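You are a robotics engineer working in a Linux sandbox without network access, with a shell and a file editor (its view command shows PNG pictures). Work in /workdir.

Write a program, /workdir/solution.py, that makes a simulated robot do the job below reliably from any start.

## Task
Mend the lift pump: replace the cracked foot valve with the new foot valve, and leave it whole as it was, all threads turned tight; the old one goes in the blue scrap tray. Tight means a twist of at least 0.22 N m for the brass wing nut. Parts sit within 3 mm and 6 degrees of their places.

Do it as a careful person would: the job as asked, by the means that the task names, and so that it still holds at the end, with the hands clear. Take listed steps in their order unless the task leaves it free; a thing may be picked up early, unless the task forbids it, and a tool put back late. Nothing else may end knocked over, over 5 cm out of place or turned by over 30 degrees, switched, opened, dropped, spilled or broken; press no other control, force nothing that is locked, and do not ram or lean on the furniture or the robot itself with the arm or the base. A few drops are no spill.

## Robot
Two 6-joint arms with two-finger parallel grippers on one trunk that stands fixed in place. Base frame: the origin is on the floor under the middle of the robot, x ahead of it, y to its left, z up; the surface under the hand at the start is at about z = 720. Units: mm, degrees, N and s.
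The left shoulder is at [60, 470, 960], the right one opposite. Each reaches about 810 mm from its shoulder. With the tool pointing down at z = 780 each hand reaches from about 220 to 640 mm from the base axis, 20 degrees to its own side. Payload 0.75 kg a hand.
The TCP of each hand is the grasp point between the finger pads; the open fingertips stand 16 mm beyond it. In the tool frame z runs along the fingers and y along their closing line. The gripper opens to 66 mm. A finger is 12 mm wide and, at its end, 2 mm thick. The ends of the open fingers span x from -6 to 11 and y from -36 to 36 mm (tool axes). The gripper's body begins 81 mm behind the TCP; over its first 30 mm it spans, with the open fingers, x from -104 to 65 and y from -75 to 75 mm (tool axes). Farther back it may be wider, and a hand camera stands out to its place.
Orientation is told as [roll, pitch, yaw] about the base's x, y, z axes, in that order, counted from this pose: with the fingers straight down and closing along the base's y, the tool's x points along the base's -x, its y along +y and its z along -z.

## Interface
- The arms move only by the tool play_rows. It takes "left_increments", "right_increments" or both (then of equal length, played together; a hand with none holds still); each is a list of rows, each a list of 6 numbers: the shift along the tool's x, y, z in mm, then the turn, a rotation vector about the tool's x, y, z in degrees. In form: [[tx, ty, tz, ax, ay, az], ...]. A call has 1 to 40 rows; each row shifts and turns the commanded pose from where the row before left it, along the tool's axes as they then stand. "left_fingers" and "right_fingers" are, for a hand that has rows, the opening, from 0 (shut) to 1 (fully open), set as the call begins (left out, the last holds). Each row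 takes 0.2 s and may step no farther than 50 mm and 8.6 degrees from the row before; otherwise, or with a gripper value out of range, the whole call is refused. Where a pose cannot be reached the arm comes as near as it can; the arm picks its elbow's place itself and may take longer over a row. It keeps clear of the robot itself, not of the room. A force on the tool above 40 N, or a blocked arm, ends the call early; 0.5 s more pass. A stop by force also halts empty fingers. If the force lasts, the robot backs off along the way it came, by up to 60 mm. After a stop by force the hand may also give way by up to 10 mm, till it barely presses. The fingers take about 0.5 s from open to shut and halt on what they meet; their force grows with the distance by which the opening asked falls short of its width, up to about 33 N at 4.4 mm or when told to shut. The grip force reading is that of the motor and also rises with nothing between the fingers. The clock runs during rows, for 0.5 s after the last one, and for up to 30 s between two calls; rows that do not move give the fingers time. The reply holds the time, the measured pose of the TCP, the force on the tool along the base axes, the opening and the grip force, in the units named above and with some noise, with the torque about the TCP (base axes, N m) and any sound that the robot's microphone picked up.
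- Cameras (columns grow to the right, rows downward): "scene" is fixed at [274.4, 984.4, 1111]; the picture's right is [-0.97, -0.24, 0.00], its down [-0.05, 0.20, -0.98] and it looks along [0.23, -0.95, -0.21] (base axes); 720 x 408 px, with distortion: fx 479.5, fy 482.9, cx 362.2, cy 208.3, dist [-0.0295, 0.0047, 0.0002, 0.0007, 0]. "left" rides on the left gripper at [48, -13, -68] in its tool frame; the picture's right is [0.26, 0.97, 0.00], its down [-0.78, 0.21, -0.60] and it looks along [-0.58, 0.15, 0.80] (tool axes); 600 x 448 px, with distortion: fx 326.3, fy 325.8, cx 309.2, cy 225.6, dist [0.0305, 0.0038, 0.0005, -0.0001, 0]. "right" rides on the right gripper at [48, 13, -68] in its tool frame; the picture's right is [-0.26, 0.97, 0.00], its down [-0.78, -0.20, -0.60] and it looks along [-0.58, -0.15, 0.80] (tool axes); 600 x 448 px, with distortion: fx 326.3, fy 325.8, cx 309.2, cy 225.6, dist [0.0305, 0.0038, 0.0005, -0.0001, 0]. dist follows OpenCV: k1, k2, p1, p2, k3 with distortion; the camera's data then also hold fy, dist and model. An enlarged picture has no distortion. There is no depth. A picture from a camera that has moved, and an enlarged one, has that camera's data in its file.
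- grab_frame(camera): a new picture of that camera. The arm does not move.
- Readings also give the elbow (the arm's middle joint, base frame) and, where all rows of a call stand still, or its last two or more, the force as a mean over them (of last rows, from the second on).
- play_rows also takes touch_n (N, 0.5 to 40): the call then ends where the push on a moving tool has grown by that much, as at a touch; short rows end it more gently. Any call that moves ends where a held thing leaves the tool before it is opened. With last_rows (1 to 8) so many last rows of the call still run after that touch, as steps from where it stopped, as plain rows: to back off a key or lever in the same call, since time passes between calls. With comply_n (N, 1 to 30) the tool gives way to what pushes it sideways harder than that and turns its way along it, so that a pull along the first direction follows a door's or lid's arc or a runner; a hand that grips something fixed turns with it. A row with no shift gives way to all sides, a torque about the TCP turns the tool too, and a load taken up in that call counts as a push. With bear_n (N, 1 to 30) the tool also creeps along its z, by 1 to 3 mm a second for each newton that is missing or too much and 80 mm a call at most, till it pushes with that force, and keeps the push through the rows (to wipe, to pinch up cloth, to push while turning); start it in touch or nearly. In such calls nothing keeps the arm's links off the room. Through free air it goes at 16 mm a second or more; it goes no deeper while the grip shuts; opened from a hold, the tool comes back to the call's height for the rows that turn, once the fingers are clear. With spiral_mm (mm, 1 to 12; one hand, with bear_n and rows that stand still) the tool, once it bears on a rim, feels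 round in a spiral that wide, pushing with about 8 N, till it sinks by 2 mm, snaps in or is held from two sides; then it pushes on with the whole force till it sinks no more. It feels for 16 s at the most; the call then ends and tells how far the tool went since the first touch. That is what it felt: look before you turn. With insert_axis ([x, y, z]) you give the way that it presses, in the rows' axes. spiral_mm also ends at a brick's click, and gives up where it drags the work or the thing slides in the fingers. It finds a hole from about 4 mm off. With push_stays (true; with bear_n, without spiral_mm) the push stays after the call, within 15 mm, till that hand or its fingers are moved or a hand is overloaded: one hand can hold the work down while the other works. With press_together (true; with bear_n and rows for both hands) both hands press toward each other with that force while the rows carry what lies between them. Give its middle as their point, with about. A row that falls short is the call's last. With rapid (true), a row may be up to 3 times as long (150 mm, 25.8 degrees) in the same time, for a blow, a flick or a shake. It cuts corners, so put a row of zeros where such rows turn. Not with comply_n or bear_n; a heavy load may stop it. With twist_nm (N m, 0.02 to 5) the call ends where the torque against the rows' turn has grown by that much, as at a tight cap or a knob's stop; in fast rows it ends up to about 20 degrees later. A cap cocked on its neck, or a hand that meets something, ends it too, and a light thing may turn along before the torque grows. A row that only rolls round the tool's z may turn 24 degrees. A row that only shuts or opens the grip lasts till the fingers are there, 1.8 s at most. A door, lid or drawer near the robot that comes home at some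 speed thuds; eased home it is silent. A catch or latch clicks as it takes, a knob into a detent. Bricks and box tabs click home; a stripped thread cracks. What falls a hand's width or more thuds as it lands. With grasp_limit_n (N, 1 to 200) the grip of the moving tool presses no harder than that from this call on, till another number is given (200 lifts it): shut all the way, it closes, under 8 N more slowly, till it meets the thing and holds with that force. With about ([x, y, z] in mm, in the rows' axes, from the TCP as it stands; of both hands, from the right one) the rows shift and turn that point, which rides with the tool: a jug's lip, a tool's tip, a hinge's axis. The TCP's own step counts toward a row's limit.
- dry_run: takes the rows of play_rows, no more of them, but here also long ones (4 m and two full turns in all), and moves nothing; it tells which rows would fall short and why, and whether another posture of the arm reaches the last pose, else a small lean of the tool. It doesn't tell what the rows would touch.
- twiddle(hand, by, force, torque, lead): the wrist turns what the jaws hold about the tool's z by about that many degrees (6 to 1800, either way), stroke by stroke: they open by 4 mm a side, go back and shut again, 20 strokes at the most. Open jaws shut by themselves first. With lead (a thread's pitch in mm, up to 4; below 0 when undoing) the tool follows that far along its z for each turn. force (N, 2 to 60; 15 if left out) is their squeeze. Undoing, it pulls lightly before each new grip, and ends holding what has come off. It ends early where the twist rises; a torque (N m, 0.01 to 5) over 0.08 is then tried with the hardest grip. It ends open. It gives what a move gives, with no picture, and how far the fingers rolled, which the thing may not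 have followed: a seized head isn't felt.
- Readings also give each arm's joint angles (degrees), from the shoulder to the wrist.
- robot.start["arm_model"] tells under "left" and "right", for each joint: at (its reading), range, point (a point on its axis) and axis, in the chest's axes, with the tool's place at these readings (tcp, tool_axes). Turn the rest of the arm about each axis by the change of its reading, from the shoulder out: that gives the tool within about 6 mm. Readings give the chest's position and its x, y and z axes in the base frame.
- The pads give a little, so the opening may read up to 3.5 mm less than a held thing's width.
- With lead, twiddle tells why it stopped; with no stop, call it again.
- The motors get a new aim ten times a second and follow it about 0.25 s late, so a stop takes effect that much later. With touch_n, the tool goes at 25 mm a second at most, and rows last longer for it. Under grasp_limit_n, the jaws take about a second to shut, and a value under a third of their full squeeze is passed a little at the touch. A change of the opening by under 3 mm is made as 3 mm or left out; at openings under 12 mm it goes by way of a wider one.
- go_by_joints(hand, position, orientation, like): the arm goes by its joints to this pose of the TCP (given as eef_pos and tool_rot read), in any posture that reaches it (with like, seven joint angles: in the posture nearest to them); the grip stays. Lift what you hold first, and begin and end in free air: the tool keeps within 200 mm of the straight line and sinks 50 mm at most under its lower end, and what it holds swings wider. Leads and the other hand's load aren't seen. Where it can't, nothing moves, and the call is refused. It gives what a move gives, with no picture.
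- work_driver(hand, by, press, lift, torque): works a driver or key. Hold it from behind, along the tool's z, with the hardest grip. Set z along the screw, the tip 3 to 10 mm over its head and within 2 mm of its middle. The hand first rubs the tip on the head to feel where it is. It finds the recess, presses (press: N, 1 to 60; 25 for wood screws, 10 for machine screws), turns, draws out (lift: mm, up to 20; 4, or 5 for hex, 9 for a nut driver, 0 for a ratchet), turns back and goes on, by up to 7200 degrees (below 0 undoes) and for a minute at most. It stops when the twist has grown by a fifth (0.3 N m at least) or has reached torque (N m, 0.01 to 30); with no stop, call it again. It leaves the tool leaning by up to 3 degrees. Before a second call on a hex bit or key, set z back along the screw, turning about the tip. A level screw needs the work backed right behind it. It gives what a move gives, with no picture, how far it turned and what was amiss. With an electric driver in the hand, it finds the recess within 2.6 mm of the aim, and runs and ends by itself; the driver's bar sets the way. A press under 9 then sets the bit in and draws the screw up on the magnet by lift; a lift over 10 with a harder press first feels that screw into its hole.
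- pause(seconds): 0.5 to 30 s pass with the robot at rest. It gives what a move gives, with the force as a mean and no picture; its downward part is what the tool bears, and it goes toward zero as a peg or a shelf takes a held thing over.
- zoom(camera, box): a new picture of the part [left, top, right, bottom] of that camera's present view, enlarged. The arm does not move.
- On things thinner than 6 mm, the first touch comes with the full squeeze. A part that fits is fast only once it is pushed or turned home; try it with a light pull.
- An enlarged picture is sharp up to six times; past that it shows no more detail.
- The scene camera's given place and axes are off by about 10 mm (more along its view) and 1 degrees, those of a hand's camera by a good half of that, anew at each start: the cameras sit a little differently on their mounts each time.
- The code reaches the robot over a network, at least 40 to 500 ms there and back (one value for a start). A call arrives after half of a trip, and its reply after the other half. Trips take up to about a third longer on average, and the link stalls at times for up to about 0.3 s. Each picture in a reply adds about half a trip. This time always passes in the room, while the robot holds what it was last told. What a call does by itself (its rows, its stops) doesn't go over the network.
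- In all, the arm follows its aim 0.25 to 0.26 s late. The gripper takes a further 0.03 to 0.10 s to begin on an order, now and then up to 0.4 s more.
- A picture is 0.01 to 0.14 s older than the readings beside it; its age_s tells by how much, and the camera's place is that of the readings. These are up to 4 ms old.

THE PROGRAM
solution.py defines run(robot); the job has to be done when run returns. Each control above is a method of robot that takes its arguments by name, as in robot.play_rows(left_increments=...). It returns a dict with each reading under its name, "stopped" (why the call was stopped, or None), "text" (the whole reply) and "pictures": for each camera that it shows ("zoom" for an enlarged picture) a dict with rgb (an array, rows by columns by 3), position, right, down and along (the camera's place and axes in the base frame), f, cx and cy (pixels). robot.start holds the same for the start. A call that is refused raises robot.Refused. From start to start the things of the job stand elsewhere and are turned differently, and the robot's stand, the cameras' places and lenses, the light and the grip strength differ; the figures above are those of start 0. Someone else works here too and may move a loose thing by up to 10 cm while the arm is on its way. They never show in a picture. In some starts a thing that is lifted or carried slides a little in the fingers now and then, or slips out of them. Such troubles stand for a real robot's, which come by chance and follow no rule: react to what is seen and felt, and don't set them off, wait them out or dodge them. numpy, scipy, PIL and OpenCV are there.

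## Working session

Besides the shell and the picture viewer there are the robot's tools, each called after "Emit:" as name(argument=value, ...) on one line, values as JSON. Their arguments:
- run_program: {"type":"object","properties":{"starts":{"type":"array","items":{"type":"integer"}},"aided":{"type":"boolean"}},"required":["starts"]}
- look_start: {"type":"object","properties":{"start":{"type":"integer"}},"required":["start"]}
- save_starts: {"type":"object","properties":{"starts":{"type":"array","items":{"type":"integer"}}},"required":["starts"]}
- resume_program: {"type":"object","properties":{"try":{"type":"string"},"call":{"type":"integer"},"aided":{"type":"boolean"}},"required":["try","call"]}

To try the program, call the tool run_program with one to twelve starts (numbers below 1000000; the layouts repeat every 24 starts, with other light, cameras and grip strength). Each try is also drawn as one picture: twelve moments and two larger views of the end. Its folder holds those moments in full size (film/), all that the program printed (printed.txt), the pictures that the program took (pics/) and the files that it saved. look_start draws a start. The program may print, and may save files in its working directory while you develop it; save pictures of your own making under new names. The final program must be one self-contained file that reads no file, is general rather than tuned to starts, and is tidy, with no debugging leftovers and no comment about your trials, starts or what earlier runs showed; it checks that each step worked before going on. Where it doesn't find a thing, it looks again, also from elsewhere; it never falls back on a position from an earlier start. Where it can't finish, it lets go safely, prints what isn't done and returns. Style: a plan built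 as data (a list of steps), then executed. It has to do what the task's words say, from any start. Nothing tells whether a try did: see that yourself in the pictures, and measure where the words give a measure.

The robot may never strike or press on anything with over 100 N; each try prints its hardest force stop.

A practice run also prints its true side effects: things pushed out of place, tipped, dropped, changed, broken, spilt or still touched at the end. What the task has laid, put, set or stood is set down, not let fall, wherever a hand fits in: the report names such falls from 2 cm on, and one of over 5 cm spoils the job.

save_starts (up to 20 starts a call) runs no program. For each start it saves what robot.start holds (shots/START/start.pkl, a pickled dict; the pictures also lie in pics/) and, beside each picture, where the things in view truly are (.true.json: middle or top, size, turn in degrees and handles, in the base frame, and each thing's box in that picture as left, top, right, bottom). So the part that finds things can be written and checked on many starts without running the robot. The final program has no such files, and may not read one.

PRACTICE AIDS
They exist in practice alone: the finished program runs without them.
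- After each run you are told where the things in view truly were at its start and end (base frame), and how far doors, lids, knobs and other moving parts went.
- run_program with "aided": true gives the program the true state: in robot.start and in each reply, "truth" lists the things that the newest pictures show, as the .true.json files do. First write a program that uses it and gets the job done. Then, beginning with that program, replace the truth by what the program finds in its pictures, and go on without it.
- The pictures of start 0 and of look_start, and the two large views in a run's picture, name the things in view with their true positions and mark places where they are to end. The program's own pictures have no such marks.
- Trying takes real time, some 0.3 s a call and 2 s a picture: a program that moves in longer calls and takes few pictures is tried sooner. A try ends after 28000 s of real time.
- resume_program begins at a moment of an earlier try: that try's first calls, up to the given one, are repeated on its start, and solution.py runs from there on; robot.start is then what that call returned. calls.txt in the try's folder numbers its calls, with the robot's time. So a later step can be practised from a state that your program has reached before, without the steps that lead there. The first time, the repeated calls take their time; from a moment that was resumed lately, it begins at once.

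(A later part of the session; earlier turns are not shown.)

```bash
cd /workdir && cat src/g_hand.py
```

```text
# ---------------------------------------------------------------- handling parts

class Grip(NamedTuple):
    tips: float  # height of the fingertips over the part's underside
    forward: float  # where the part's axis lies on the tool's x
    width: float
    opening: float
    approach: float  # how far over the grip the fingers are clear of the part
    weight: float = 0.0
    yaws: tuple = tuple(range(0, 360, 15))


GRIPS = {
    "knob": Grip(18, 3, 34.5, 60, 24),
    "plunger": Grip(119, 3, 9, 34, 17),
    "nut": Grip(5, 0, 17.3, 49, 22, yaws=(90, 270)),
    "barrel": Grip(85, 2, 55, FULL_OPENING, 34, 5.5, (90, 270)),
    "valve": Grip(13, 3, 20.5, 33, 16, yaws=tuple(range(0, 360, 5))),
}
# For a part that lies anyhow: the height on its axis at which it is widest, and how far off the fingers are clear of it.
WAISTS = {"knob": (25, 36), "nut": (17, 28), "valve": (2, 44)}
SEARCH_PLACES = np.array([(-170, 40), (-110, -260), (-110, 230), (-230, -120), (20, 170), (20, -170)])
LEANS = (0, -6, -12, -16, -20, -24, -28)


def hand_at(x, y, tips, yaw, lean=0.0, forward=0.0):
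    """The tool's pose with its fingertips at this height, leant about their closing line."""
    return upright(x, y, tips, yaw) @ pose(turn=(0, lean, 0)) @ DOWN @ pose((-forward, 0, -TIP[2]))


def grasp_of(name, yaw, lean):
    """The tool's pose in a part's own frame."""
    grip = GRIPS[kind_of(name)]
    return hand_at(0, 0, grip.tips, yaw, lean, grip.forward)


def any_way_round(T):
    return [T @ upright(0, 0, 0, yaw) for yaw in range(0, 360, 5)]


class Handler:
    """Finds, takes, carries and places parts."""

    def __init__(self, arm):
        self.arm, self.bench, self.grip = arm, Bench(arm), GRIPS["knob"]

    @property
    def held(self):
        return next(iter(self.bench.riders(HAND)), None)

    def grips(self):
        """Whether the fingers are as far apart as the part between them is wide."""
        return abs(self.arm.opening - self.grip.width) < 4

    def is_loose(self, name):
        """Whether a part is neither on the pump nor in the hand."""
        return name not in SEATS or name != self.held and norm(gap(self.bench.where(name), SEATS[name])[:2]) > 12

    def in_seat(self, name, within=2.5):
        return norm(gap(self.bench.where(name), SEATS[name])[:3]) < within and name not in self.bench.riders(HAND)

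    def anchors(self):
        """The pump's parts that are in their seats; they help to tell where the camera is."""
        return {name: SEATED for name in ("head", "barrel") if self.in_seat(name, 6)}

    # ---- seeing

    def watch(self, point, tips, yaws=range(0, 360, 30)):
        """Takes a picture of a point on the table from this height."""
        points = self.bench.obstacles()
        views = [hand_at(point[0], point[1], tips, yaw, forward=-back) for yaw in yaws for back in (55, 120)]
        best = max(views, key=lambda T: self.ease(T, self.arm.opening, points, self.bench.riders(HAND), 0.1))
        self.bench.travel(best, None if self.held else FULL_OPENING)
        return self.arm.picture()

    def find(self, name):
        """Seeks a loose part: where it was last, wherever its colours show, and all over the space by the pump."""
        ahead, visited = list(SEARCH_PLACES), []
        if name in self.bench.places:
            last = self.bench.where(name)[:2, 3]
            ahead = [last, *sorted(ahead, key=lambda place: norm(place - last))]
        ahead *= 2
        while ahead and len(visited) < 18:
            place = ahead.pop(0)
            again = any(norm(place - other) < 30 for other in visited)
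            visited.append(place)
            try:
                shot = self.watch(place, 260, (-90, 90)) if again else self.watch(place, 170)
            except Slip:
                raise
            except Trouble:
                continue
            hints = [hint for hint in self.bench.hints(name, shot, place, 330) if hint[0] < 170]
            if self.bench.spot(name, shot, hints):
                return
            ahead = [hint[:2] for hint in hints[:1] if all(norm(hint[:2] - other) > 40 for other in visited)] + ahead
        raise Trouble(f"the {name} is nowhere to be seen")

    def sight(self, name):
        """Looks for a part at or near its known place."""
        bench, shot = self.bench, self.arm.picture()
        there = bench.where(name)
        if self.is_loose(name):
            place = (*middle_of(name, there)[:2], apply(there, SKINS[name])[:, 2].min())
            return bench.spot(name, shot, [place], [there]) or bench.spot(name, shot, bench.hints(name, shot, place, 130))
        if kind_of(name) == "nut":
            on_rod = upright(*SEATS[name][:2, 3], there[2, 3], yaw_of(there))
            guesses = [{name: on_rod @ upright(0, 0, 0, yaw)} for yaw in (0, -25, 25, -55, 55, 90)]
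            return name in bench.look({name: ON_ROD, **self.anchors()}, 3, guesses, shot)
        anchors = {other: SEATED for other in self.anchors() if other not in (name, *bench.riders(name))}
        if name in ("plunger", "knob"):
            heights = [there[2, 3] - SEATS[name][2, 3], *np.linspace(0, PLUNGER_STROKE, 7)]
            return name in bench.look({name: SLIDING, **anchors}, 4, [{name: raised(SEATS[name], h)} for h in heights], shot)
        return name in bench.look({name: SEATED if self.in_seat(name, 6) else SHIFTED, **anchors}, shot=shot)

    def locate(self, name):
        if not self.sight(name):
            self.find(name)

    def check_hold(self, others=None):
        """Measures how the held part sits in the fingers."""
        bench, name = self.bench, self.held
        loose = {**bench.with_head(name, IN_HAND), **(others or {})}
        swung = [{name: pose(TIP, (0, angle, 0)) @ shifted(bench.places[name], -TIP)} for angle in (0, -12, 12, -24, 24)]
        if not (self.grips() and (name in bench.look(loose, 4) or name in bench.look(loose, 8, swung))):
            raise Trouble(f"the {name} is not in the fingers as it should be")

    # ---- choosing

    def ease(self, tool, opening, points, cargo=(), strain=3.0):
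        """How well the hand fits at a pose: its room in mm, less for a long reach or a far turn of the wrist."""
        arm, roll = self.arm, self.arm.roll_at(tool)
        return (min(self.bench.room(tool, opening, points, cargo), 22) - strain * max(0, arm.stretch(tool) - arm.REACH + 2)
                - 3 * max(0, abs(roll) - 160) - 0.01 * abs(roll) - 0.015 * abs(roll - arm.q[5]))

    def upright_grasp(self, name, destinations=(), rise=30.0):
        """The most upright grasp that has room, and reach to rise this far, here and at one of the destinations."""
        grip, points, there = GRIPS[kind_of(name)], self.bench.obstacles([name]), self.bench.where(name)

        def ease(tool):
            return min(self.ease(raised(tool, height), grip.opening, points) for height in (0, rise))

        rated = []
        for lean in LEANS:
            grasps = sorted((grasp_of(name, yaw, lean) for yaw in grip.yaws), key=lambda G: -ease(there @ G))
            for G in grasps[:1 if len(grip.yaws) > 2 else 2]:
                both = min(ease(there @ G), max(max(ease(T @ G) for T in destinations or [there]), -4))
                rated.append((min(both, 8) + 0.02 * both - 0.12 * abs(lean), ease(there @ G), G))
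            if max(entry[0] for entry in rated) > 5:
                break
        _, room, grasp = max(rated, key=lambda entry: entry[0])
        if room < (1 if self.is_loose(name) and kind_of(name) in WAISTS else -6):
            raise Cramped(f"the hand has no room at the {name}")
        return grip, grasp

    def most_promising(self, rated, what):
        """Of (rating, tool pose, thing), the thing with the best rating whose pose the joints can take."""
        for rating, tool, thing in sorted(rated, key=lambda entry: -entry[0]):
            if rating > -25 and self.arm.can_take(tool) and self.arm.can_take(raised(tool, 40)):
                return thing
        raise Trouble(f"the hand has no room to {what}")

    def rough_grasp(self, name):
        """Any grasp that has room; best, on a fallen part, is one across its axis and leant the way it has fallen."""
        (waist, approach), points, there = WAISTS[kind_of(name)], self.bench.obstacles([name]), self.bench.where(name)
        body, tilt, rated = apply(there, SKINS[name]), tilt_of(there), []
        heading = np.degrees(np.arctan2(there[1, 2], there[0, 2])) if 25 < tilt < 155 else yaw_of(there)
        for turn in range(0, 360, 30):
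            across = not stands(there) and (turn % 180 == 0 or tilt > 155 and kind_of(name) != "nut")
            point = apply(there, (0, 0, waist)) if across else middle_of(name, there)
            for lean in range(-42, 43, 7):
                tool = hand_at(*point, heading + turn, lean, 3) @ pose((0, 0, 8))
                tool = raised(tool, max(0, body[:, 2].min() - 1 - apply(tool, FINGERS[1][0].points)[:, 2].min()))
                local = apply(inv(tool), body)
                opening = min(FULL_OPENING, 2 * np.abs(local[np.abs(local[:, 0] - 3) < 14, 1]).max() + 16)
                ease = min(self.ease(tool @ pose((0, 0, -back)), opening, points) for back in (0, approach + 25))
                gain = -50 - abs(lean) / 4 if not across else abs(lean) if tilt > 155 else lean * np.cos(np.radians(turn))
                rating = min(3 * ease, 12 + 0.1 * ease) + 0.2 * min(gain, max(tilt - 55, 0))
                rated.append((rating, tool, (Grip(waist, 3, np.nan, opening, approach), inv(there) @ tool)))
        return self.most_promising(rated, f"take the {name}")

    def most_upright(self, name, place):
        """The most nearly upright pose in which the hand can bring the held part to a place."""
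        points, rated = self.bench.obstacles(), []
        for yaw in range(0, 360, 20):
            for lean in range(-48, 49, 6):
                T = resting(name, hand_at(0, 0, 0, yaw, lean) @ self.bench.places[name], place)
                tool = self.tool_for(name, T)
                next_grasp = hand_at(*place[:2], 15, yaw, -0.8 * lean)
                ease = min(self.ease(G, self.grip.opening, points) for G in (tool, tool if stands(T) else next_grasp))
                rated.append((min(3 * ease, 15 + 0.1 * ease) - 0.15 * tilt_of(T) - 0.02 * abs(lean), tool, T))
        return self.most_promising(rated, f"stand the {name} up")

    def free_place(self, name, margin=0.0):
        """A place on the table near the pump that leaves the hand room, both there and at all other things."""
        arm, bench, tall = self.arm, self.bench, name == "barrel"
        points = np.vstack([apply(bench.where(other), SKINS[other])[::3] for other in bench.places
                            if other not in bench.riders(HAND)])
        need, rated = np.where(points[:, 2] > 70, 105, 55) + 50 * tall + margin, []
        for x, y in ((x, y) for x in range(-260, 1, 20) for y in range(-260, 301, 20)):
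            ahead = apply(inv(arm.calibration.stand()), (x, y, 0))[0]
            stretch = arm.stretch(hand_at(x, y, 100 + 100 * tall, 0))
            spare = min((norm(points[:, :2] - (x, y)) - need).min(), ahead - 310 - margin,
                        arm.REACH - 25 - margin - stretch, stretch - 290)
            rated.append((min(spare, 15) * 4 - 0.5 * np.hypot(x, y), x, y))
        return np.array([*max(rated)[1:], 0.0])

    def tool_for(self, name, T):
        """The tool's pose that gives the held part, or one that rides on it, this pose."""
        return T @ inv(self.bench.where(name, tool=np.eye(4)))

    def easiest(self, name, poses, strain=3.0):
        points = self.bench.obstacles()
        return max(poses, key=lambda T: self.ease(self.tool_for(name, T), self.grip.opening, points, strain=strain))

    # ---- taking

    def adjust(self, goal, within, name):
        """Moves the hand a short way to a goal over a part, as exactly as the room about it allows."""
        arm, bench = self.arm, self.bench
        goal = arm.within_reach(goal)
        if bench.room(raised(goal, 15), arm.opening, bench.obstacles([name]), bench.riders(HAND)) > 11:
            return arm.settle(goal, within)
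        for _ in range(3):
            off = gap(arm.tool, goal)
            if norm(off[:2]) > max(within, 1.2) or abs(off[2]) > 2:
                arm.move(goal, speed=40)

    def close_in(self, name, choose):
        """Brings the open fingers round a part, looking twice on the way. `choose` gives the grip and the grasp."""
        arm, bench = self.arm, self.bench
        stood = stands(bench.where(name))

        def hover(height):
            tool = bench.where(name) @ grasp
            return raised(tool, height) if grip in GRIPS.values() or not self.is_loose(name) else tool @ pose((0, 0, -height))

        def is_still_there(within):
            before = hover(0)
            self.locate(name)
            if stands(bench.where(name)) != stood:
                raise Trouble(f"the {name} does not lie as it seemed to")
            off = gap(before, hover(0))
            return norm(off[:3]) < within and norm(off[3:]) < 20 and norm(gap(arm.tool, before)[:3]) < grip.approach + 45

        for _ in range(6):
            grip, grasp = choose()
            self.grip = grip
            bench.travel(hover(grip.approach + 25), grip.opening)
            if is_still_there(20):
                self.adjust(hover(grip.approach), 1.5, name)
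                if is_still_there(5):
                    self.adjust(hover(grip.approach), 1.2, name)
                    arm.feel(hover(0), speed=40)
                    return arm.touch_up(hover(0))
        raise Trouble(f"the hand could not be lined up with the {name}")

    def shut_on(self, name):
        self.arm.grip(0)
        if not self.grips():
            raise Trouble(f"the fingers missed the {name}")

    def hold(self, name):
        """Notes that the part is in the hand, midway between the fingers."""
        self.bench.put(name, self.bench.where(name), HAND)
        self.bench.places[name][1, 3] -= middle_of(name, self.bench.places[name])[1]
        self.arm.load = self.grip.weight

    def reach_for(self, name, destinations=(), rise=30.0):
        """Shuts the fingers on a part that stands upright."""
        self.close_in(name, lambda: self.upright_grasp(name, destinations, rise))
        self.shut_on(name)

    def is_handy(self, name):
        """Whether a part stands upright where the hand has room for it."""
        try:
            return stands(self.bench.where(name)) and bool(self.upright_grasp(name))
        except Cramped:
            return False

    def make_handy(self, name):
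        """Brings a loose part into the open and stands it up: it is taken leaning one way and set down leaning the other."""
        for _ in range(7):
            if kind_of(name) not in WAISTS or not self.is_loose(name) or self.is_handy(name):
                return
            self.close_in(name, lambda: self.rough_grasp(name))
            if self.arm.grip(0) > 3:
                self.hold(name)
                self.arm.move(raised(self.arm.tool, 35), speed=60)
                self.lay_aside()
            else:
                self.back_off()
            self.locate(name)
        raise Trouble(f"the {name} could not be stood up in the open")

    def pick_up(self, name, destinations=(), rise=30.0):
        """Lifts a part, unless it is in the hand already."""
        if self.held != name:
            self.make_handy(name)
            self.reach_for(name, destinations, rise)
            self.hold(name)
            self.arm.move(raised(self.arm.tool, 28), speed=60)
        self.check_hold()

    # ---- placing

    def back_off(self):
        """Opens the fingers and draws them up clear of the part. Empty ones, which could jam, open afterward."""
        arm = self.arm
        arm.load = 0.0
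        arm.relax()
        if arm.opening > 3 and arm.grip(self.grip.opening) < self.grip.opening - 4:
            arm.grip(arm.opening - 3)
        arm.move(raised(arm.tool, self.grip.approach + 12), speed=60)
        if arm.opening < self.grip.opening - 4:
            arm.grip(self.grip.opening)

    def set_down(self, name, place, by_sight=True):
        """Lowers the held part till it rests in this pose, and lets it go."""
        arm, bench = self.arm, self.bench
        floor = apply(place, SKINS[name])[:, 2].min()
        bench.travel(self.tool_for(name, raised(place, 36)))
        if by_sight:
            self.check_hold()
        arm.move(self.tool_for(name, raised(place, 10)), speed=60)
        sunk = raised(arm.tool, floor - 5 - apply(bench.where(name), SKINS[name])[:, 2].min())
        arm.load = 0.0
        arm.feel(sunk)
        there = bench.where(name)
        turn = upright(0, 0, 0, yaw_of(there)) if stands(place) else there
        bench.put(name, resting(name, turn, (*middle_of(name, there)[:2], floor)))
        self.back_off()

    def park(self, name):
        """Sees to it that a part which is off the pump stands on the table."""
        if self.held == name:
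            self.set_down(name, self.easiest(name, any_way_round(pose(self.free_place(name)))))
        self.locate(name)
        self.make_handy(name)

    def line_up(self, name, T, within, others=None):
        """Brings the held part to a pose in free air, by sight."""
        for _ in range(4):
            self.check_hold(others)
            off = gap(self.bench.where(name), T)
            if norm(off[:2]) < within and abs(off[2]) < 2.5 and norm(off[3:]) < 1.5:
                return
            self.adjust(self.tool_for(name, T), within * 0.7, name)

    def insert(self, name, seat, force, within):
        """Lowers the held part to its seat, feeling round where it stays on a rim. Tells whether it is in."""
        arm, bench = self.arm, self.bench
        arm.feel(raised(arm.tool, seat[2, 3] - bench.where(name)[2, 3]), speed=20)
        arm.bear(-force - arm.load)
        if bench.where(name)[2, 3] > seat[2, 3] + within:
            arm.seek(force)
            arm.bear(-force - arm.load)
        self.check_hold(self.anchors())
        off = gap(bench.where(name), seat)
        return abs(off[2]) < within and norm(off[:2]) < 3.5

    def lay_aside(self):
        """Sets the held part down at a free place, as nearly upright as the hand can."""
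        name = self.held
        self.set_down(name, self.most_upright(name, self.free_place(name, 45)), by_sight=False)

    def recover(self, trouble, afresh):
        """Gets the hand clear after a trouble, and finds a part that has left the fingers.

        A part that is still held is kept, unless the step is to begin afresh or the hold has changed.
        """
        arm, bench, name = self.arm, self.bench, self.held
        if name is None:
            return self.back_off()
        if arm.opening > 3 and not isinstance(trouble, Slip):
            arm.feel(raised(arm.tool, 15))
            if self.grips() and not afresh:
                return
            self.lay_aside()
        else:
            there = bench.where(name)
            seated = norm(gap(there, SEATS[name])[:2]) < 12
            height = THREAD_TOP if kind_of(name) == "nut" else SEATS[name][2, 3]
            bench.put(name, upright(*there[:2, 3], height if seated else 0, yaw_of(there)))
            self.back_off()
        self.locate(name)
```

```bash
cd /workdir && cat src/f_bench.py; cat build.sh; cat plan.py; cat scen.py; cat hooks.py; cat dev.py
```

```text
# ---------------------------------------------------------------- knowing where things are

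# How far a part may be from where it is thought to be: along and about x, y and z.
SEATED = np.array([0.7, 0.7, 0.4, 0.3, 0.3, 2.0])
SHIFTED = np.array([1.5, 1.5, 3.0, 1.0, 1.0, 5.0])
ON_ROD = np.array([0.3, 0.3, 0.5, 0.3, 0.3, 12.0])
SLIDING = np.array([0.7, 0.7, 5.0, 0.3, 0.3, 0.0])
ON_TABLE = np.array([10.0, 10.0, 0.0, 0.0, 0.0, 10.0])
FALLEN = np.array([10.0, 10.0, 0.5, 2.5, 2.5, 18.0])
RIDING = np.array([0.4, 0.4, 0.3, 0.3, 0.3, 3.0])
HANGING = np.array([0.7, 0.7, 3.0, 1.5, 0.5, 2.0])
IN_HAND = np.array([2.0, 0.8, 2.0, 1.0, 2.5, 4.0])  # in the tool's axes, at the fingertips
HAND = "hand"

# The hand keeps out from behind the pump, where the leaflet leans, and off the robot's own stand.
BEHIND_PUMP = np.array([(0.55 * z, y, z) for z in range(0, 340, 14) for y in range(-350, 351, 14)])
OWN_STAND = np.array([(x, y, z) for y in range(-640, 641, 16)
                      for x, z in ((185, 790), (185, 815), (185, 840), (160, 840), (140, 840), (140, 880), (140, 920))])


class Bench:
    """Where each part is thought to be: in the world, in the hand, or riding on another part."""

    def __init__(self, arm):
        self.arm, self.carriers = arm, {}
        self.places = {name: seat for name, seat in SEATS.items() if name != "new valve"}

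    def where(self, name, places=None, tool=None):
        T, carrier = (places or self.places)[name], self.carriers.get(name)
        if carrier == HAND:
            return (self.arm.tool if tool is None else tool) @ T
        return T if carrier is None else self.where(carrier, places, tool) @ T

    def put(self, name, T, carrier=None):
        """Notes that a part has this pose in the world and from now on moves with the carrier."""
        frame = self.arm.tool if carrier == HAND else self.where(carrier) if carrier else np.eye(4)
        self.places[name], self.carriers[name] = inv(frame) @ T, carrier

    def riders(self, carrier):
        direct = [name for name, its in self.carriers.items() if its == carrier]
        return direct + [name for rider in direct for name in self.riders(rider)]

    def with_head(self, name, spread):
        """What is loose when a part is: the head has some play on the barrel that carries it."""
        return {name: spread, **({"head": RIDING} if self.carriers.get("head") == name else {})}

    def fit(self, shot, loose, guess, error, eye=None):
        """Fits the camera and the loose parts, each free by its six spreads, to a picture."""
        view, q = shot
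        calibration = self.arm.calibration
        camera, root, mount = calibration.camera(q), calibration.root, calibration.mount()
        known = {**self.places, **guess}
        traced = list(dict.fromkeys([*loose, *(rider for name in loose for rider in self.riders(name)), "base"]))
        names = traced + [name for name in known if name not in traced]
        spreads = np.array([FALLEN if spread is ON_TABLE and not stands(known[name]) else spread
                            for name, spread in loose.items()]).reshape(-1, 6)
        pivots = [TIP if loose[name] is IN_HAND else known[name][:3, 3] for name in loose]
        fingers = finger_bodies(mount, self.arm.opening)

        def places(x):
            moves = np.zeros(spreads.shape)
            moves[spreads > 0] = x[6:] * spreads[spreads > 0]
            return {**known, **{name: pose(pivot + move[:3], move[3:]) @ shifted(known[name], -pivot)
                                for name, move, pivot in zip(loose, moves, pivots)}}

        def bodies(x):
            there, moved = camera @ nudge(root @ x[:6]), places(x)
            tool, from_world = there @ inv(mount), inv(there)
            return [(SHAPES[name], from_world @ self.where(name, moved, tool)) for name in names] + fingers

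        x = np.zeros(6 + np.count_nonzero(spreads))
        if eye is not None:
            x[:6] = np.linalg.solve(root, six(inv(camera) @ eye))
        reaches = narrowing(view, norm(apply(bodies(x)[0][1], BOUNDS[names[0]].middle)), error)
        fit = Fit(view, bodies, len(traced), x, reaches)
        fit.names, fit.places, fit.guess = traced, places(fit.x), guess
        fit.own = {name: [traced.index(part) for part in (name, *self.riders(name))] for name in traced}
        return fit

    def look(self, loose, error=4.0, guesses=({},), shot=None, eye=None):
        """Takes in what a picture shows of the loose parts. Gives the names of those that it shows.

        Of several guesses at the first part the best is taken; the first wins if it is good or nearly as good.
        """
        shot = shot or self.arm.picture()
        calibration, fits = self.arm.calibration, []
        calibration.expect(shot[1])
        for guess in guesses:
            seats = {name: SEATS[name] for name in loose if loose[name] is SEATED}
            fits.append(self.fit(shot, loose, {**seats, **guess}, error, eye))
            own = fits[0].own[fits[0].names[0]]
            if fits[0].share(own) > 0.8:
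                break
        fit = max(fits, key=lambda f: f.merit(own) + 3 * (f is fits[0]))
        seen = [name for name in loose if fit.shows(fit.own[name])]
        if len(seen) < len(loose):
            guess = {name: T for name, T in fit.guess.items() if name in seen}
            fit = self.fit(shot, {name: loose[name] for name in seen}, guess, error, eye)
        if not fit.shows():
            return []
        mount = calibration.mount()
        calibration.learn(fit.x[:6], fit.cov[:6, :6])
        for name in seen:
            in_hand = self.carriers.get(name) == HAND
            self.places[name] = (calibration.mount() @ inv(mount) if in_hand else np.eye(4)) @ fit.places[name]
        return seen + ["base"] * fit.shows(fit.own["base"])

    def over_tray(self, point):
        return "tray" in self.places and np.all(np.abs(apply(inv(self.where("tray")), point)[:2]) < TRAY)

    def unexplained(self, name, shot):
        """Which pixels show neither the fingers nor a known thing other than this part, the plate or the tray."""
        (view, q), calibration = shot, self.arm.calibration
        from_world = inv(calibration.camera(q))
        bodies = [(SHAPES[other], from_world @ self.where(other)) for other in self.places
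                  if other != name and other not in self.riders(name)]
        grid = np.stack(np.meshgrid(*(np.arange(1.5, n, 4) for n in view.size)), -1)
        paint = cast(bodies + finger_bodies(calibration.mount(), self.arm.opening), view.rays(grid.reshape(-1, 2)))[1]
        free = np.isin(paint, (NONE, WOOD, PAPER, BLUE)).reshape(grid.shape[:2]).astype(np.float32)
        return cv2.resize(cv2.erode(free, np.ones((3, 3))), view.rgb.shape[1::-1])

    def hints(self, name, shot, middle, reach):
        """Where on the table, the plate or the tray, within reach of the middle, a picture has a part's colours."""
        camera, marks, places = self.arm.calibration.camera(shot[1]), MARKS.get(name) or MARKS[kind_of(name)], []
        for x, y in spots(shot[0], camera, marks, middle, reach, 3, self.unexplained(name, shot)):
            low = np.array([x, y, 0.0])
            high = low + (camera[:3, 3] - low) * PLATE_TOP / camera[2, 3]
            if (np.abs(low[:2]) - PLATE).max() > 0:
                places.append(low + (0, 0, TRAY_FLOOR * (name != "tray" and self.over_tray(low))))
            if (np.abs(high[:2]) - PLATE).max() < 5:
                places.append(high)
        return places

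    def spot(self, name, shot, places, guesses=()):
        """Tries a loose part in these poses, and in all that it may have at each of the places."""
        error, loose = 4 + BOUNDS[name].radius / 4, self.with_head(name, ON_TABLE)
        return any(name in self.look(loose, error, [{name: T} for T in (*guesses, *rests(name, place))], shot)
                   for place in places)

    def obstacles(self, but=()):
        """Points on all that stands about, but for these parts and what the hand carries."""
        skipped = {*but, *self.riders(HAND), *(rider for name in but for rider in self.riders(name))}
        farthest = max(self.where(name)[0, 3] for name in self.places if name not in self.riders(HAND))
        return np.vstack([BEHIND_PUMP + (max(80, farthest + 35), 0, 0), apply(self.arm.calibration.stand(), OWN_STAND),
                          *(apply(self.where(name), SKINS[name]) for name in self.places if name not in skipped)])

    def room(self, tool, opening, points, cargo=()):
        """How near the hand at a pose, and the cargo in it, comes to the points."""
        local = apply(inv(tool), points[norm(points - tool[:3, 3]) < 280])
        beside = np.c_[local[:, 0], np.abs(local[:, 1]) - opening / 2, local[:, 2]]
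        body = HANDS[self.arm.hand]
        lowest = min(apply(tool, hull.points)[:, 2].min() for hull in body)
        return min(lowest, *(hull.distance(local) for hull in body), *(hull.distance(beside) for hull in FINGERS[1]),
                   *(BOUNDS[name].distance(apply(inv(self.where(name, tool=np.eye(4))), local)) for name in cargo))

    def is_narrow(self, tool, opening):
        return self.room(tool, opening, self.obstacles(), self.riders(HAND)) < 11

    def travel(self, goal, opening=None):
        """Goes up as little as needed, across, and down to the goal."""
        arm, points, cargo = self.arm, self.obstacles(), self.riders(HAND)
        start, widest = arm.tool, max(arm.opening, opening or 0)
        for height in max(start[2, 3], goal[2, 3]) + np.arange(0, 330, 15):
            up, over = raised(start, height - start[2, 3]), raised(goal, height - goal[2, 3])
            if all(self.room(T, widest, points, cargo) > 12 for T in arm.line(up, over, 100)):
                break
        else:
            raise Trouble("the hand finds no free way")
        if height > start[2, 3] and self.is_narrow(start, arm.opening):
            arm.move(up, speed=70)
            up = arm.tool
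        if height > goal[2, 3] and self.is_narrow(goal, opening or arm.opening):
            arm.move(up, over, opening=opening)
            arm.settle(arm.within_reach(over), 1.0)
            arm.move(goal, speed=60)
        else:
            arm.move(up, over, goal, opening=opening)
#!/bin/bash
# usage: build.sh 'python code of run()'
cd /workdir; cat src/[a-h]_*.py dev.py hooks.py > solution.py; echo "$1" >> solution.py; python -m py_compile solution.py
def run(robot):
    if START in (16,19): dev_run(robot,plan=PLAN[:5]+low_drops('knob',6,START))
    elif START in (20,21,5): dev_run(robot,plan=PLAN[:6]+drops('left nut',6,START))
    else: dev_run(robot)
def dropper(name,x,y,h,lean=0):
    done=[]
    def step(job):
        if not done:
            job.pick_up(name)
            T=job.easiest(name,[T for T in [upright(x,y,h,yaw)@pose(turn=(0,lean,0)) for yaw in range(0,360,20)] if job.arm.can_take(job.tool_for(name,T))])
            job.bench.travel(job.tool_for(name,T));done.append(1)
            job.arm.play([job.arm.aim]*6,66);raise Slip('dev drop')
        job.park(name);log('STOOD',name);truth_now(job,[kind_of(name)])
    return (f'drop {name} {x} {y} {h} {lean}',step)
def drops(name,n,seed):
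    r=np.random.default_rng(seed);out=[]
    for k in range(n):
        x,y=[(-110,r.uniform(-120,120)),(r.uniform(-60,0),r.choice([-1,1])*r.uniform(75,130)),(-150,r.uniform(-100,100))][k%3]
        out.append(dropper(name,round(x),round(y),round(r.uniform(60,170)) if k%3!=1 else 190,round(r.uniform(-30,30)) if k%3!=1 else 0))
    return out
def low_drops(name,n,seed):
    r=np.random.default_rng(seed)
    return [dropper(name,round(r.uniform(-170,-120)),round(r.uniform(-100,100)),round(r.uniform(18,45)),round(r.choice([-1,1])*r.uniform(35,48))) for k in range(n)]

# ---- dev hooks
import traceback
PUMP=[None]
def truth_now(job,only=None,near=None):
    r=job.arm.robot
    for n,ts in r.truth.items():
        for t in ts:
            if r.pump is None and n=='pump head': r.pump=upright(*t['centre'][:2],720,t['yaw']+90)
    if r.pump is None: return
    for n,ts in r.truth.items():
        if any(w in n for w in only or ('pump','valve','wing','tray')):
            for t in ts:
                p=apply(inv(r.pump),t['centre'])
                if near is None or len(ts)==1 or norm(p[:2]-near[:2,3])<60: log('        truth',n,p[:2],'z',np.array(t['foot_top_z'])-720,'yaw',wrap(t['yaw']+90-yaw_of(r.pump)),'tilt',t['tilt'])
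_play=Arm.play
def play(a,aims,opening=None,**o):
    s=_play(a,aims,opening,**o);T=a.tool;who='<'.join(f.name for f in traceback.extract_stack()[-5:-1][::-1] if f.name not in('follow','play','run','attempt','<module>'))
    log(f'[{a.robot.n}] t={a.reply["clock"]:.0f}',who,'tips',apply(T,(0,0,16)),'yaw',round(yaw_of(T)),'q6',round(a.q[5]),'lean',round(lean_of(T),1),'lag',a.aim-a.q,'F',np.round(a.reading('ft_force')).astype(int),'Tz',a.reading('wrist_torque')[2],'w',a.opening,*([s] if s else []))
    return s
Arm.play=play
_fit=Bench.fit
def fit_(b,*a,**k):
    f=_fit(b,*a,**k);b._fits.append(f);return f
_look=Bench.look
def look(b,loose,error=4.0,guesses=({},),shot=None,eye=None):
    shot=shot or b.arm.picture();cal=b.arm.calibration;x0=cal.camera(shot[1]);b._fits=[]
    who=traceback.extract_stack()[-2].name;b.arm.robot.looks=getattr(b.arm.robot,'__dict__').get('looks',0)+1
    if RECORD and (not any(s is ON_ROD for s in loose.values()) or b.arm.robot.looks%4==0):
        v=shot[0];names={id(globals()[k]):k for k in ('SEATED','SHIFTED','ON_ROD','SLIDING','ON_TABLE','RIDING','HANGING','IN_HAND') if k in globals()}
        pickle.dump(dict(bench=_plain(b),arm=_plain(b.arm),png=cv2.imencode('.png',v.rgb)[1],focal=v.focal,centre=v.centre,q=shot[1],loose={k:names.get(id(s),s) for k,s in loose.items()},error=error,guesses=guesses,eye=eye,who=who,truth=b.arm.robot.truth,pump=b.arm.robot.pump),open(f'look{b.arm.robot.n:04d}_{b.arm.robot.looks}.pkl','wb'))
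    t=time.process_time()
    seen=_look(b,loose,error,guesses,shot,eye);fits=b._fits;b._fits=[]
    first=max([f for f in fits if f.names[0]==fits[0].names[0]],key=lambda f:f.merit(f.own[f.names[0]])+3*(f is fits[0]));n=b.arm.robot.n;who='<'.join(f.name for f in traceback.extract_stack()[-6:-1][::-1] if f.name[0]!='<')
    log(f'[{n}] LOOK',who,seen,'cam',six(inv(x0)@cal.camera(shot[1])),{m:first.count(i) for i,m in enumerate(first.names)},f'{time.process_time()-t:.1f}s')
    for m in list(loose)[:2 if b.riders(HAND) else 1]:
        if m in seen: log('       ',m,np.r_[b.where(m)[:3,3],yaw_of(b.where(m))],'tilt',round(tilt_of(b.where(m))),b.where(m)[:2,2]*57.3,*(['hold',b.places[m][:3,3],b.places[m][:2,2]*57.3] if b.carriers.get(m)==HAND else []))
    if loose: truth_now(b,[kind_of(m) for m in [list(loose)[0],*b.riders(list(loose)[0])]],b.where(list(loose)[0]) if list(loose)[0] in b.places else None)
    tag=f'{n:04d}_{(list(loose) or ["base"])[0].replace(" ","")}'
    cv2.imwrite(f'f{tag}.jpg',draw(first),[1,88])
    return seen
Bench.fit,Bench.look=fit_,look
def _plain(o):
    if isinstance(o,Proxy): return ('@robot',)
    if isinstance(o,Grip): return ('@grip',*o)
    if type(o).__name__ in ('Bench','Arm','Chain','Calibration','Job'): return ('@obj',type(o).__name__,{k:_plain(v) for k,v in o.__dict__.items() if not(k=='arm' and type(o).__name__=='Bench')})
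    if isinstance(o,dict): return {k:_plain(v) for k,v in o.items() if k!='pictures'}
    return o
def _live(o,robot):
    if isinstance(o,tuple) and len(o) and isinstance(o[0],str) and o[0]=='@robot': return robot
    if isinstance(o,tuple) and len(o) and isinstance(o[0],str) and o[0]=='@grip': return Grip(*o[1:])
    if isinstance(o,tuple) and len(o) and isinstance(o[0],str) and o[0]=='@obj':
        x=object.__new__(globals()[o[1]]);x.__dict__.update({k:_live(v,robot) for k,v in o[2].items()});return x
    if isinstance(o,dict): return {k:_live(v,robot) for k,v in o.items()}
    return o
def ckpt(job,name):
    r=job.arm.robot
    pickle.dump((_plain(job),r.n,r.start['pictures']['scene'],r.pump),open(f'ck_{name}.pkl','wb'));log('CKPT',name,'call',r.n)
def restore(robot,path):
    d,n,scene,pump=pickle.load(open(path,'rb'));robot=Proxy(robot);robot.n=n;robot.pump=pump
    robot.start=dict(robot.start);robot.start['pictures']={**(robot.start.get('pictures') or {}),'scene':scene}
    job=_live(d,robot);job.bench.arm=job.arm
    return job
def peek(job,P,half,name):
    return szoom(job.arm.robot,apply(inv(job.arm.calibration.stand()),P),half,name)
def peek_hand(job,half,name,up=80):
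    r=job.arm.robot;v=View(r.start['pictures']['scene']);T=job.arm.tool
    if not hasattr(job,'_fix'):
        f=find_pump(v,raised(v.given,-720),[10,10,12,1,1,1],(500,0),550,range(0,360,45));job._fix=inv(f.pump)@f.camera@inv(v.given)
    P=apply(inv(job._fix),T[:3,3]+[0,0,up]);z=View(szoom(r,P,half,name)['pictures']['zoom']);C=inv(job._fix@z.given)
    pickle.dump(dict(rgb=z.rgb,focal=z.focal,centre=z.centre,C=C,tool=T,opening=job.arm.opening),open(f'hand{r.n:04d}.pkl','wb'))
def dev_run(robot,path=None,first=0,last=99,tries=6,plan=None):
    t0=time.time()
    job=restore(robot,path) if path else Job(start_looking(Proxy(robot)))
    for i,(words,step,*things) in list(enumerate(plan or PLAN))[first:last+1]:
        ckpt(job,i);log('=====',i,words,f'real {time.time()-t0:.0f}')
        for k in range(tries):
            try:
                if k: job.recover(trouble,k%2==0)
                step(job,*things);break
            except Exception as e:
                trouble=e;log('TROUBLE',i,repr(e));log(traceback.format_exc());print('trouble',i,e);ckpt(job,f'fail{i}_{k}')
                try: peek(job,job.arm.tool[:3,3]*[1,1,0]+[0,0,110],170,'trouble')
                except Exception: pass
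                if not isinstance(e,Trouble): return job
        else: print('failed',i,words);return job
    ckpt(job,i+1);log(f'real {time.time()-t0:.0f}');print('done');return job
START=int(os.getcwd().split('start')[-1]) if 'start' in os.getcwd() else 0
RECORD=True
# development helpers: logging proxy, overlays
import pickle, os, sys, time
OUT=open('log.txt','w') if os.getcwd()!='/workdir' else sys.stdout
def log(*a):
    print(*[np.round(x,2) if isinstance(x,(np.ndarray,float,np.floating)) else x for x in a],file=OUT,flush=True)
np.set_printoptions(suppress=True,linewidth=200,precision=2)
class Proxy:
    def __init__(s,robot): s.pump=None; s.r=robot; s.start=robot.start; s.Refused=robot.Refused; s.n=0; s.truth={}; s.calls=[]; s.see(robot.start)
    def see(s,r):
        for t in r.get('truth') or []:
            if 'centre' in t: s.truth.setdefault(t['name'],[]).append(t)
    def __getattr__(s,name):
        def f(**k):
            r=getattr(s.r,name)(**k); s.n+=1; s.truth={} if r.get('truth') else s.truth; s.see(r)

            extra=[l for l in r['text'].split('\n') if not l.startswith(('left_','right_','chest','clock','left joints','right joints','taken'))]
            if extra and name!='zoom': log(f'   [{s.n}] {name}:',' | '.join(extra))
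            return r
        return f
def draw(fit,s=1):
    l=fit.outline; im=cv2.resize(l.view.rgb[...,::-1],None,fx=s,fy=s,interpolation=cv2.INTER_CUBIC)
    for u,ok in zip(l.view.project(l.placed(fit.bodies)),fit.hits):
        cv2.circle(im,tuple(np.round(((u+.5)*s-.5)*16).astype(int)),12,(255,255,0) if ok else (255,0,255),-1,cv2.LINE_AA,4)
    return im
def wire(view,bodies,s=2,im=None):
    if im is None: im=cv2.resize(view.rgb[...,::-1],None,fx=s,fy=s,interpolation=cv2.INTER_CUBIC)
    for hulls,T in bodies:
        o=inv(T)[:3,3]
        for h in hulls:
            a,b=h.points[h.outline(o).T]
            if not len(a) or h.paint==DARK: continue
            P=np.vstack([p+(q-p)*np.linspace(0,1,2+int(np.linalg.norm(q-p)*1.0))[:,None] for p,q in zip(a,b)])
            C=apply(T,P);d=np.linalg.norm(C,axis=1);k=cast(bodies,C/d[:,None])[0]>d-0.7
            for u in view.project(C[k&(C[:,2]>10)]):
                if abs(u).max()<3000: cv2.circle(im,tuple(np.round(((u+.5)*s-.5)*16).astype(int)),8,(255,255,0),-1,cv2.LINE_AA,4)
    return im
def szoom(robot,P,half,name,cam=None):
    c=cam or robot.start['pictures']['scene'];d=np.array(P)-c['position'];z=d@c['along'];u=c['cx']+c['f']*(d@c['right'])/z;v=c['cy']+c['f']*(d@c['down'])/z;h=half*c['f']/z
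    r=robot.zoom(camera='scene',box=[int(max(0,u-h*1.76)),int(max(0,v-h)),int(min(720,u+h*1.76)),int(min(408,v+h))])
    cv2.imwrite(f'z{robot.n:04d}_{name}.png',r['pictures']['zoom']['rgb'][...,::-1]);return r
```

```bash
cd /workdir && cp -r src src_030 && ls runs | tail -15 && cat ln.sh && cat sm.sh && grep -n "TROUBLE\|=====" runs/030_start7/log.txt runs/030_start31/log.txt runs/030_start55/log.txt | cut -c1-170
```

```text
029_start5
029_start55
029_start7
030_start15
030_start16
030_start19
030_start20
030_start21
030_start22
030_start23
030_start27
030_start31
030_start5
030_start55
030_start7
#!/bin/bash
# usage: ln.sh rundir a,b : compact log by line numbers
sed -n $2p runs/$1/log.txt | grep -v "^  File\|^    [a-z~_]\|^Traceback\|^$\|CKPT\|^<run\|^ *[~^]*$" | sed -E "s/ +/ /g; s/\[ /[/g; s/ \]/]/g; s/cam \[[^]]*\]//; s/'//g; s/<dev_run//; s/sight<locate<is_still_there<//" | ( [ -n "$LAG" ] && cat || sed -E 's/lag \[[^]]*\]//' ) | grep -v "the hardest at [0-9]* N$" | cut -c1-${W:-160}
#!/bin/bash
# summary of a run
for d in $(ls -d runs/$1_* | sort -V); do echo "== $d $(grep ===== $d/log.txt | tail -1) $(grep -c . $d/calls.txt) calls"; grep "TROUBLE\|heard\|left the tool;\|went since" $d/log.txt | grep -v "heard: pop$\|heard: snap$\|^\[" | cut -c1-150; done
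runs/030_start7/log.txt:3:===== 0 measure the pump real 7
runs/030_start7/log.txt:23:===== 1 find the new valve real 51
runs/030_start7/log.txt:29:===== 2 find the tray real 57
runs/030_start7/log.txt:36:===== 3 pull the knob off real 70
runs/030_start7/log.txt:69:===== 4 push the plunger down real 156
runs/030_start7/log.txt:120:===== 5 unscrew the left wing nut real 294
runs/030_start7/log.txt:364:TROUBLE 5 Trouble('the left nut is not in the fingers as it should be')
runs/030_start7/log.txt:386:TROUBLE 5 Trouble('the left nut is not in the fingers as it should be')
runs/030_start7/log.txt:442:===== 6 unscrew the right wing nut real 1001
runs/030_start7/log.txt:583:===== 7 lift off the barrel with its head and plunger real 1297
runs/030_start7/log.txt:627:===== 8 lay the cracked valve in the tray real 1381
runs/030_start7/log.txt:677:===== 9 seat the new valve real 1451
runs/030_start7/log.txt:735:===== 10 put the barrel back with its head and plunger real 1536
runs/030_start7/log.txt:826:===== 11 start the left wing nut real 1703
runs/030_start7/log.txt:872:TROUBLE 11 Slip('a part slipped out of the fingers')
runs/030_start7/log.txt:923:TROUBLE 11 Trouble('the left nut is not in the fingers as it should be')
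runs/030_start7/log.txt:1031:===== 12 run the left wing nut down real 2028
runs/030_start7/log.txt:1153:===== 13 start the right wing nut real 2155
runs/030_start7/log.txt:1217:===== 14 screw the right wing nut tight real 2237
runs/030_start7/log.txt:1473:===== 15 screw the left wing nut tight real 2516
runs/030_start7/log.txt:1521:TROUBLE 15 Trouble('the left nut is tight but not down')
runs/030_start7/log.txt:1665:TROUBLE 15 Trouble('the left nut is tight but not down')
runs/030_start7/log.txt:1733:TROUBLE 15 Trouble('the left nut is tight but not down')
runs/030_start7/log.txt:1802:TROUBLE 15 Trouble('the left nut is tight but not down')
runs/030_start7/log.txt:1863:TROUBLE 15 Trouble('the left nut is tight but not down')
runs/030_start7/log.txt:1920:TROUBLE 15 Trouble('the left nut is tight but not down')
runs/030_start31/log.txt:3:===== 0 measure the pump real 8
runs/030_start31/log.txt:23:===== 1 find the new valve real 51
runs/030_start31/log.txt:29:===== 2 find the tray real 57
runs/030_start31/log.txt:36:===== 3 pull the knob off real 68
runs/030_start31/log.txt:69:===== 4 push the plunger down real 138
runs/030_start31/log.txt:96:===== 5 unscrew the left wing nut real 227
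runs/030_start31/log.txt:363:TROUBLE 5 Trouble('the left nut does not lie as it seemed to')
runs/030_start31/log.txt:409:TROUBLE 5 Trouble('the left nut is nowhere to be seen')
runs/030_start31/log.txt:449:TROUBLE 5 Trouble('the left nut is nowhere to be seen')
runs/030_start31/log.txt:487:TROUBLE 5 Trouble('the left nut is nowhere to be seen')
runs/030_start31/log.txt:527:TROUBLE 5 Trouble('the left nut is nowhere to be seen')
runs/030_start31/log.txt:567:TROUBLE 5 Trouble('the left nut is nowhere to be seen')
runs/030_start55/log.txt:3:===== 0 measure the pump real 6
runs/030_start55/log.txt:23:===== 1 find the new valve real 50
runs/030_start55/log.txt:29:===== 2 find the tray real 56
runs/030_start55/log.txt:36:===== 3 pull the knob off real 76
runs/030_start55/log.txt:50:TROUBLE 3 Slip('a part slipped out of the fingers')
runs/030_start55/log.txt:113:===== 4 push the plunger down real 180
runs/030_start55/log.txt:141:===== 5 unscrew the left wing nut real 278
runs/030_start55/log.txt:159:TROUBLE 5 Trouble('the fingers missed the left nut')
runs/030_start55/log.txt:344:TROUBLE 5 Slip('a part slipped out of the fingers')
runs/030_start55/log.txt:411:===== 6 unscrew the right wing nut real 765
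runs/030_start55/log.txt:540:===== 7 lift off the barrel with its head and plunger real 1017
runs/030_start55/log.txt:577:TROUBLE 7 Trouble('the barrel does not come up')
runs/030_start55/log.txt:610:===== 8 lay the cracked valve in the tray real 1114
runs/030_start55/log.txt:655:===== 9 seat the new valve real 1171
runs/030_start55/log.txt:717:===== 10 put the barrel back with its head and plunger real 1244
runs/030_start55/log.txt:795:===== 11 start the left wing nut real 1349
runs/030_start55/log.txt:842:===== 12 run the left wing nut down real 1440
runs/030_start55/log.txt:1065:===== 13 start the right wing nut real 1793
runs/030_start55/log.txt:1107:===== 14 screw the right wing nut tight real 1855
runs/030_start55/log.txt:1221:===== 15 screw the left wing nut tight real 2034
runs/030_start55/log.txt:1252:===== 16 try the right wing nut again real 2095
runs/030_start55/log.txt:1276:===== 17 put the knob on the plunger real 2140
runs/030_start55/log.txt:1313:===== 18 press the knob home real 2186
runs/030_start55/log.txt:1327:===== 19 see that the cracked valve lies in the tray real 2202
runs/030_start55/log.txt:1338:===== 20 look the pump over real 2209
```

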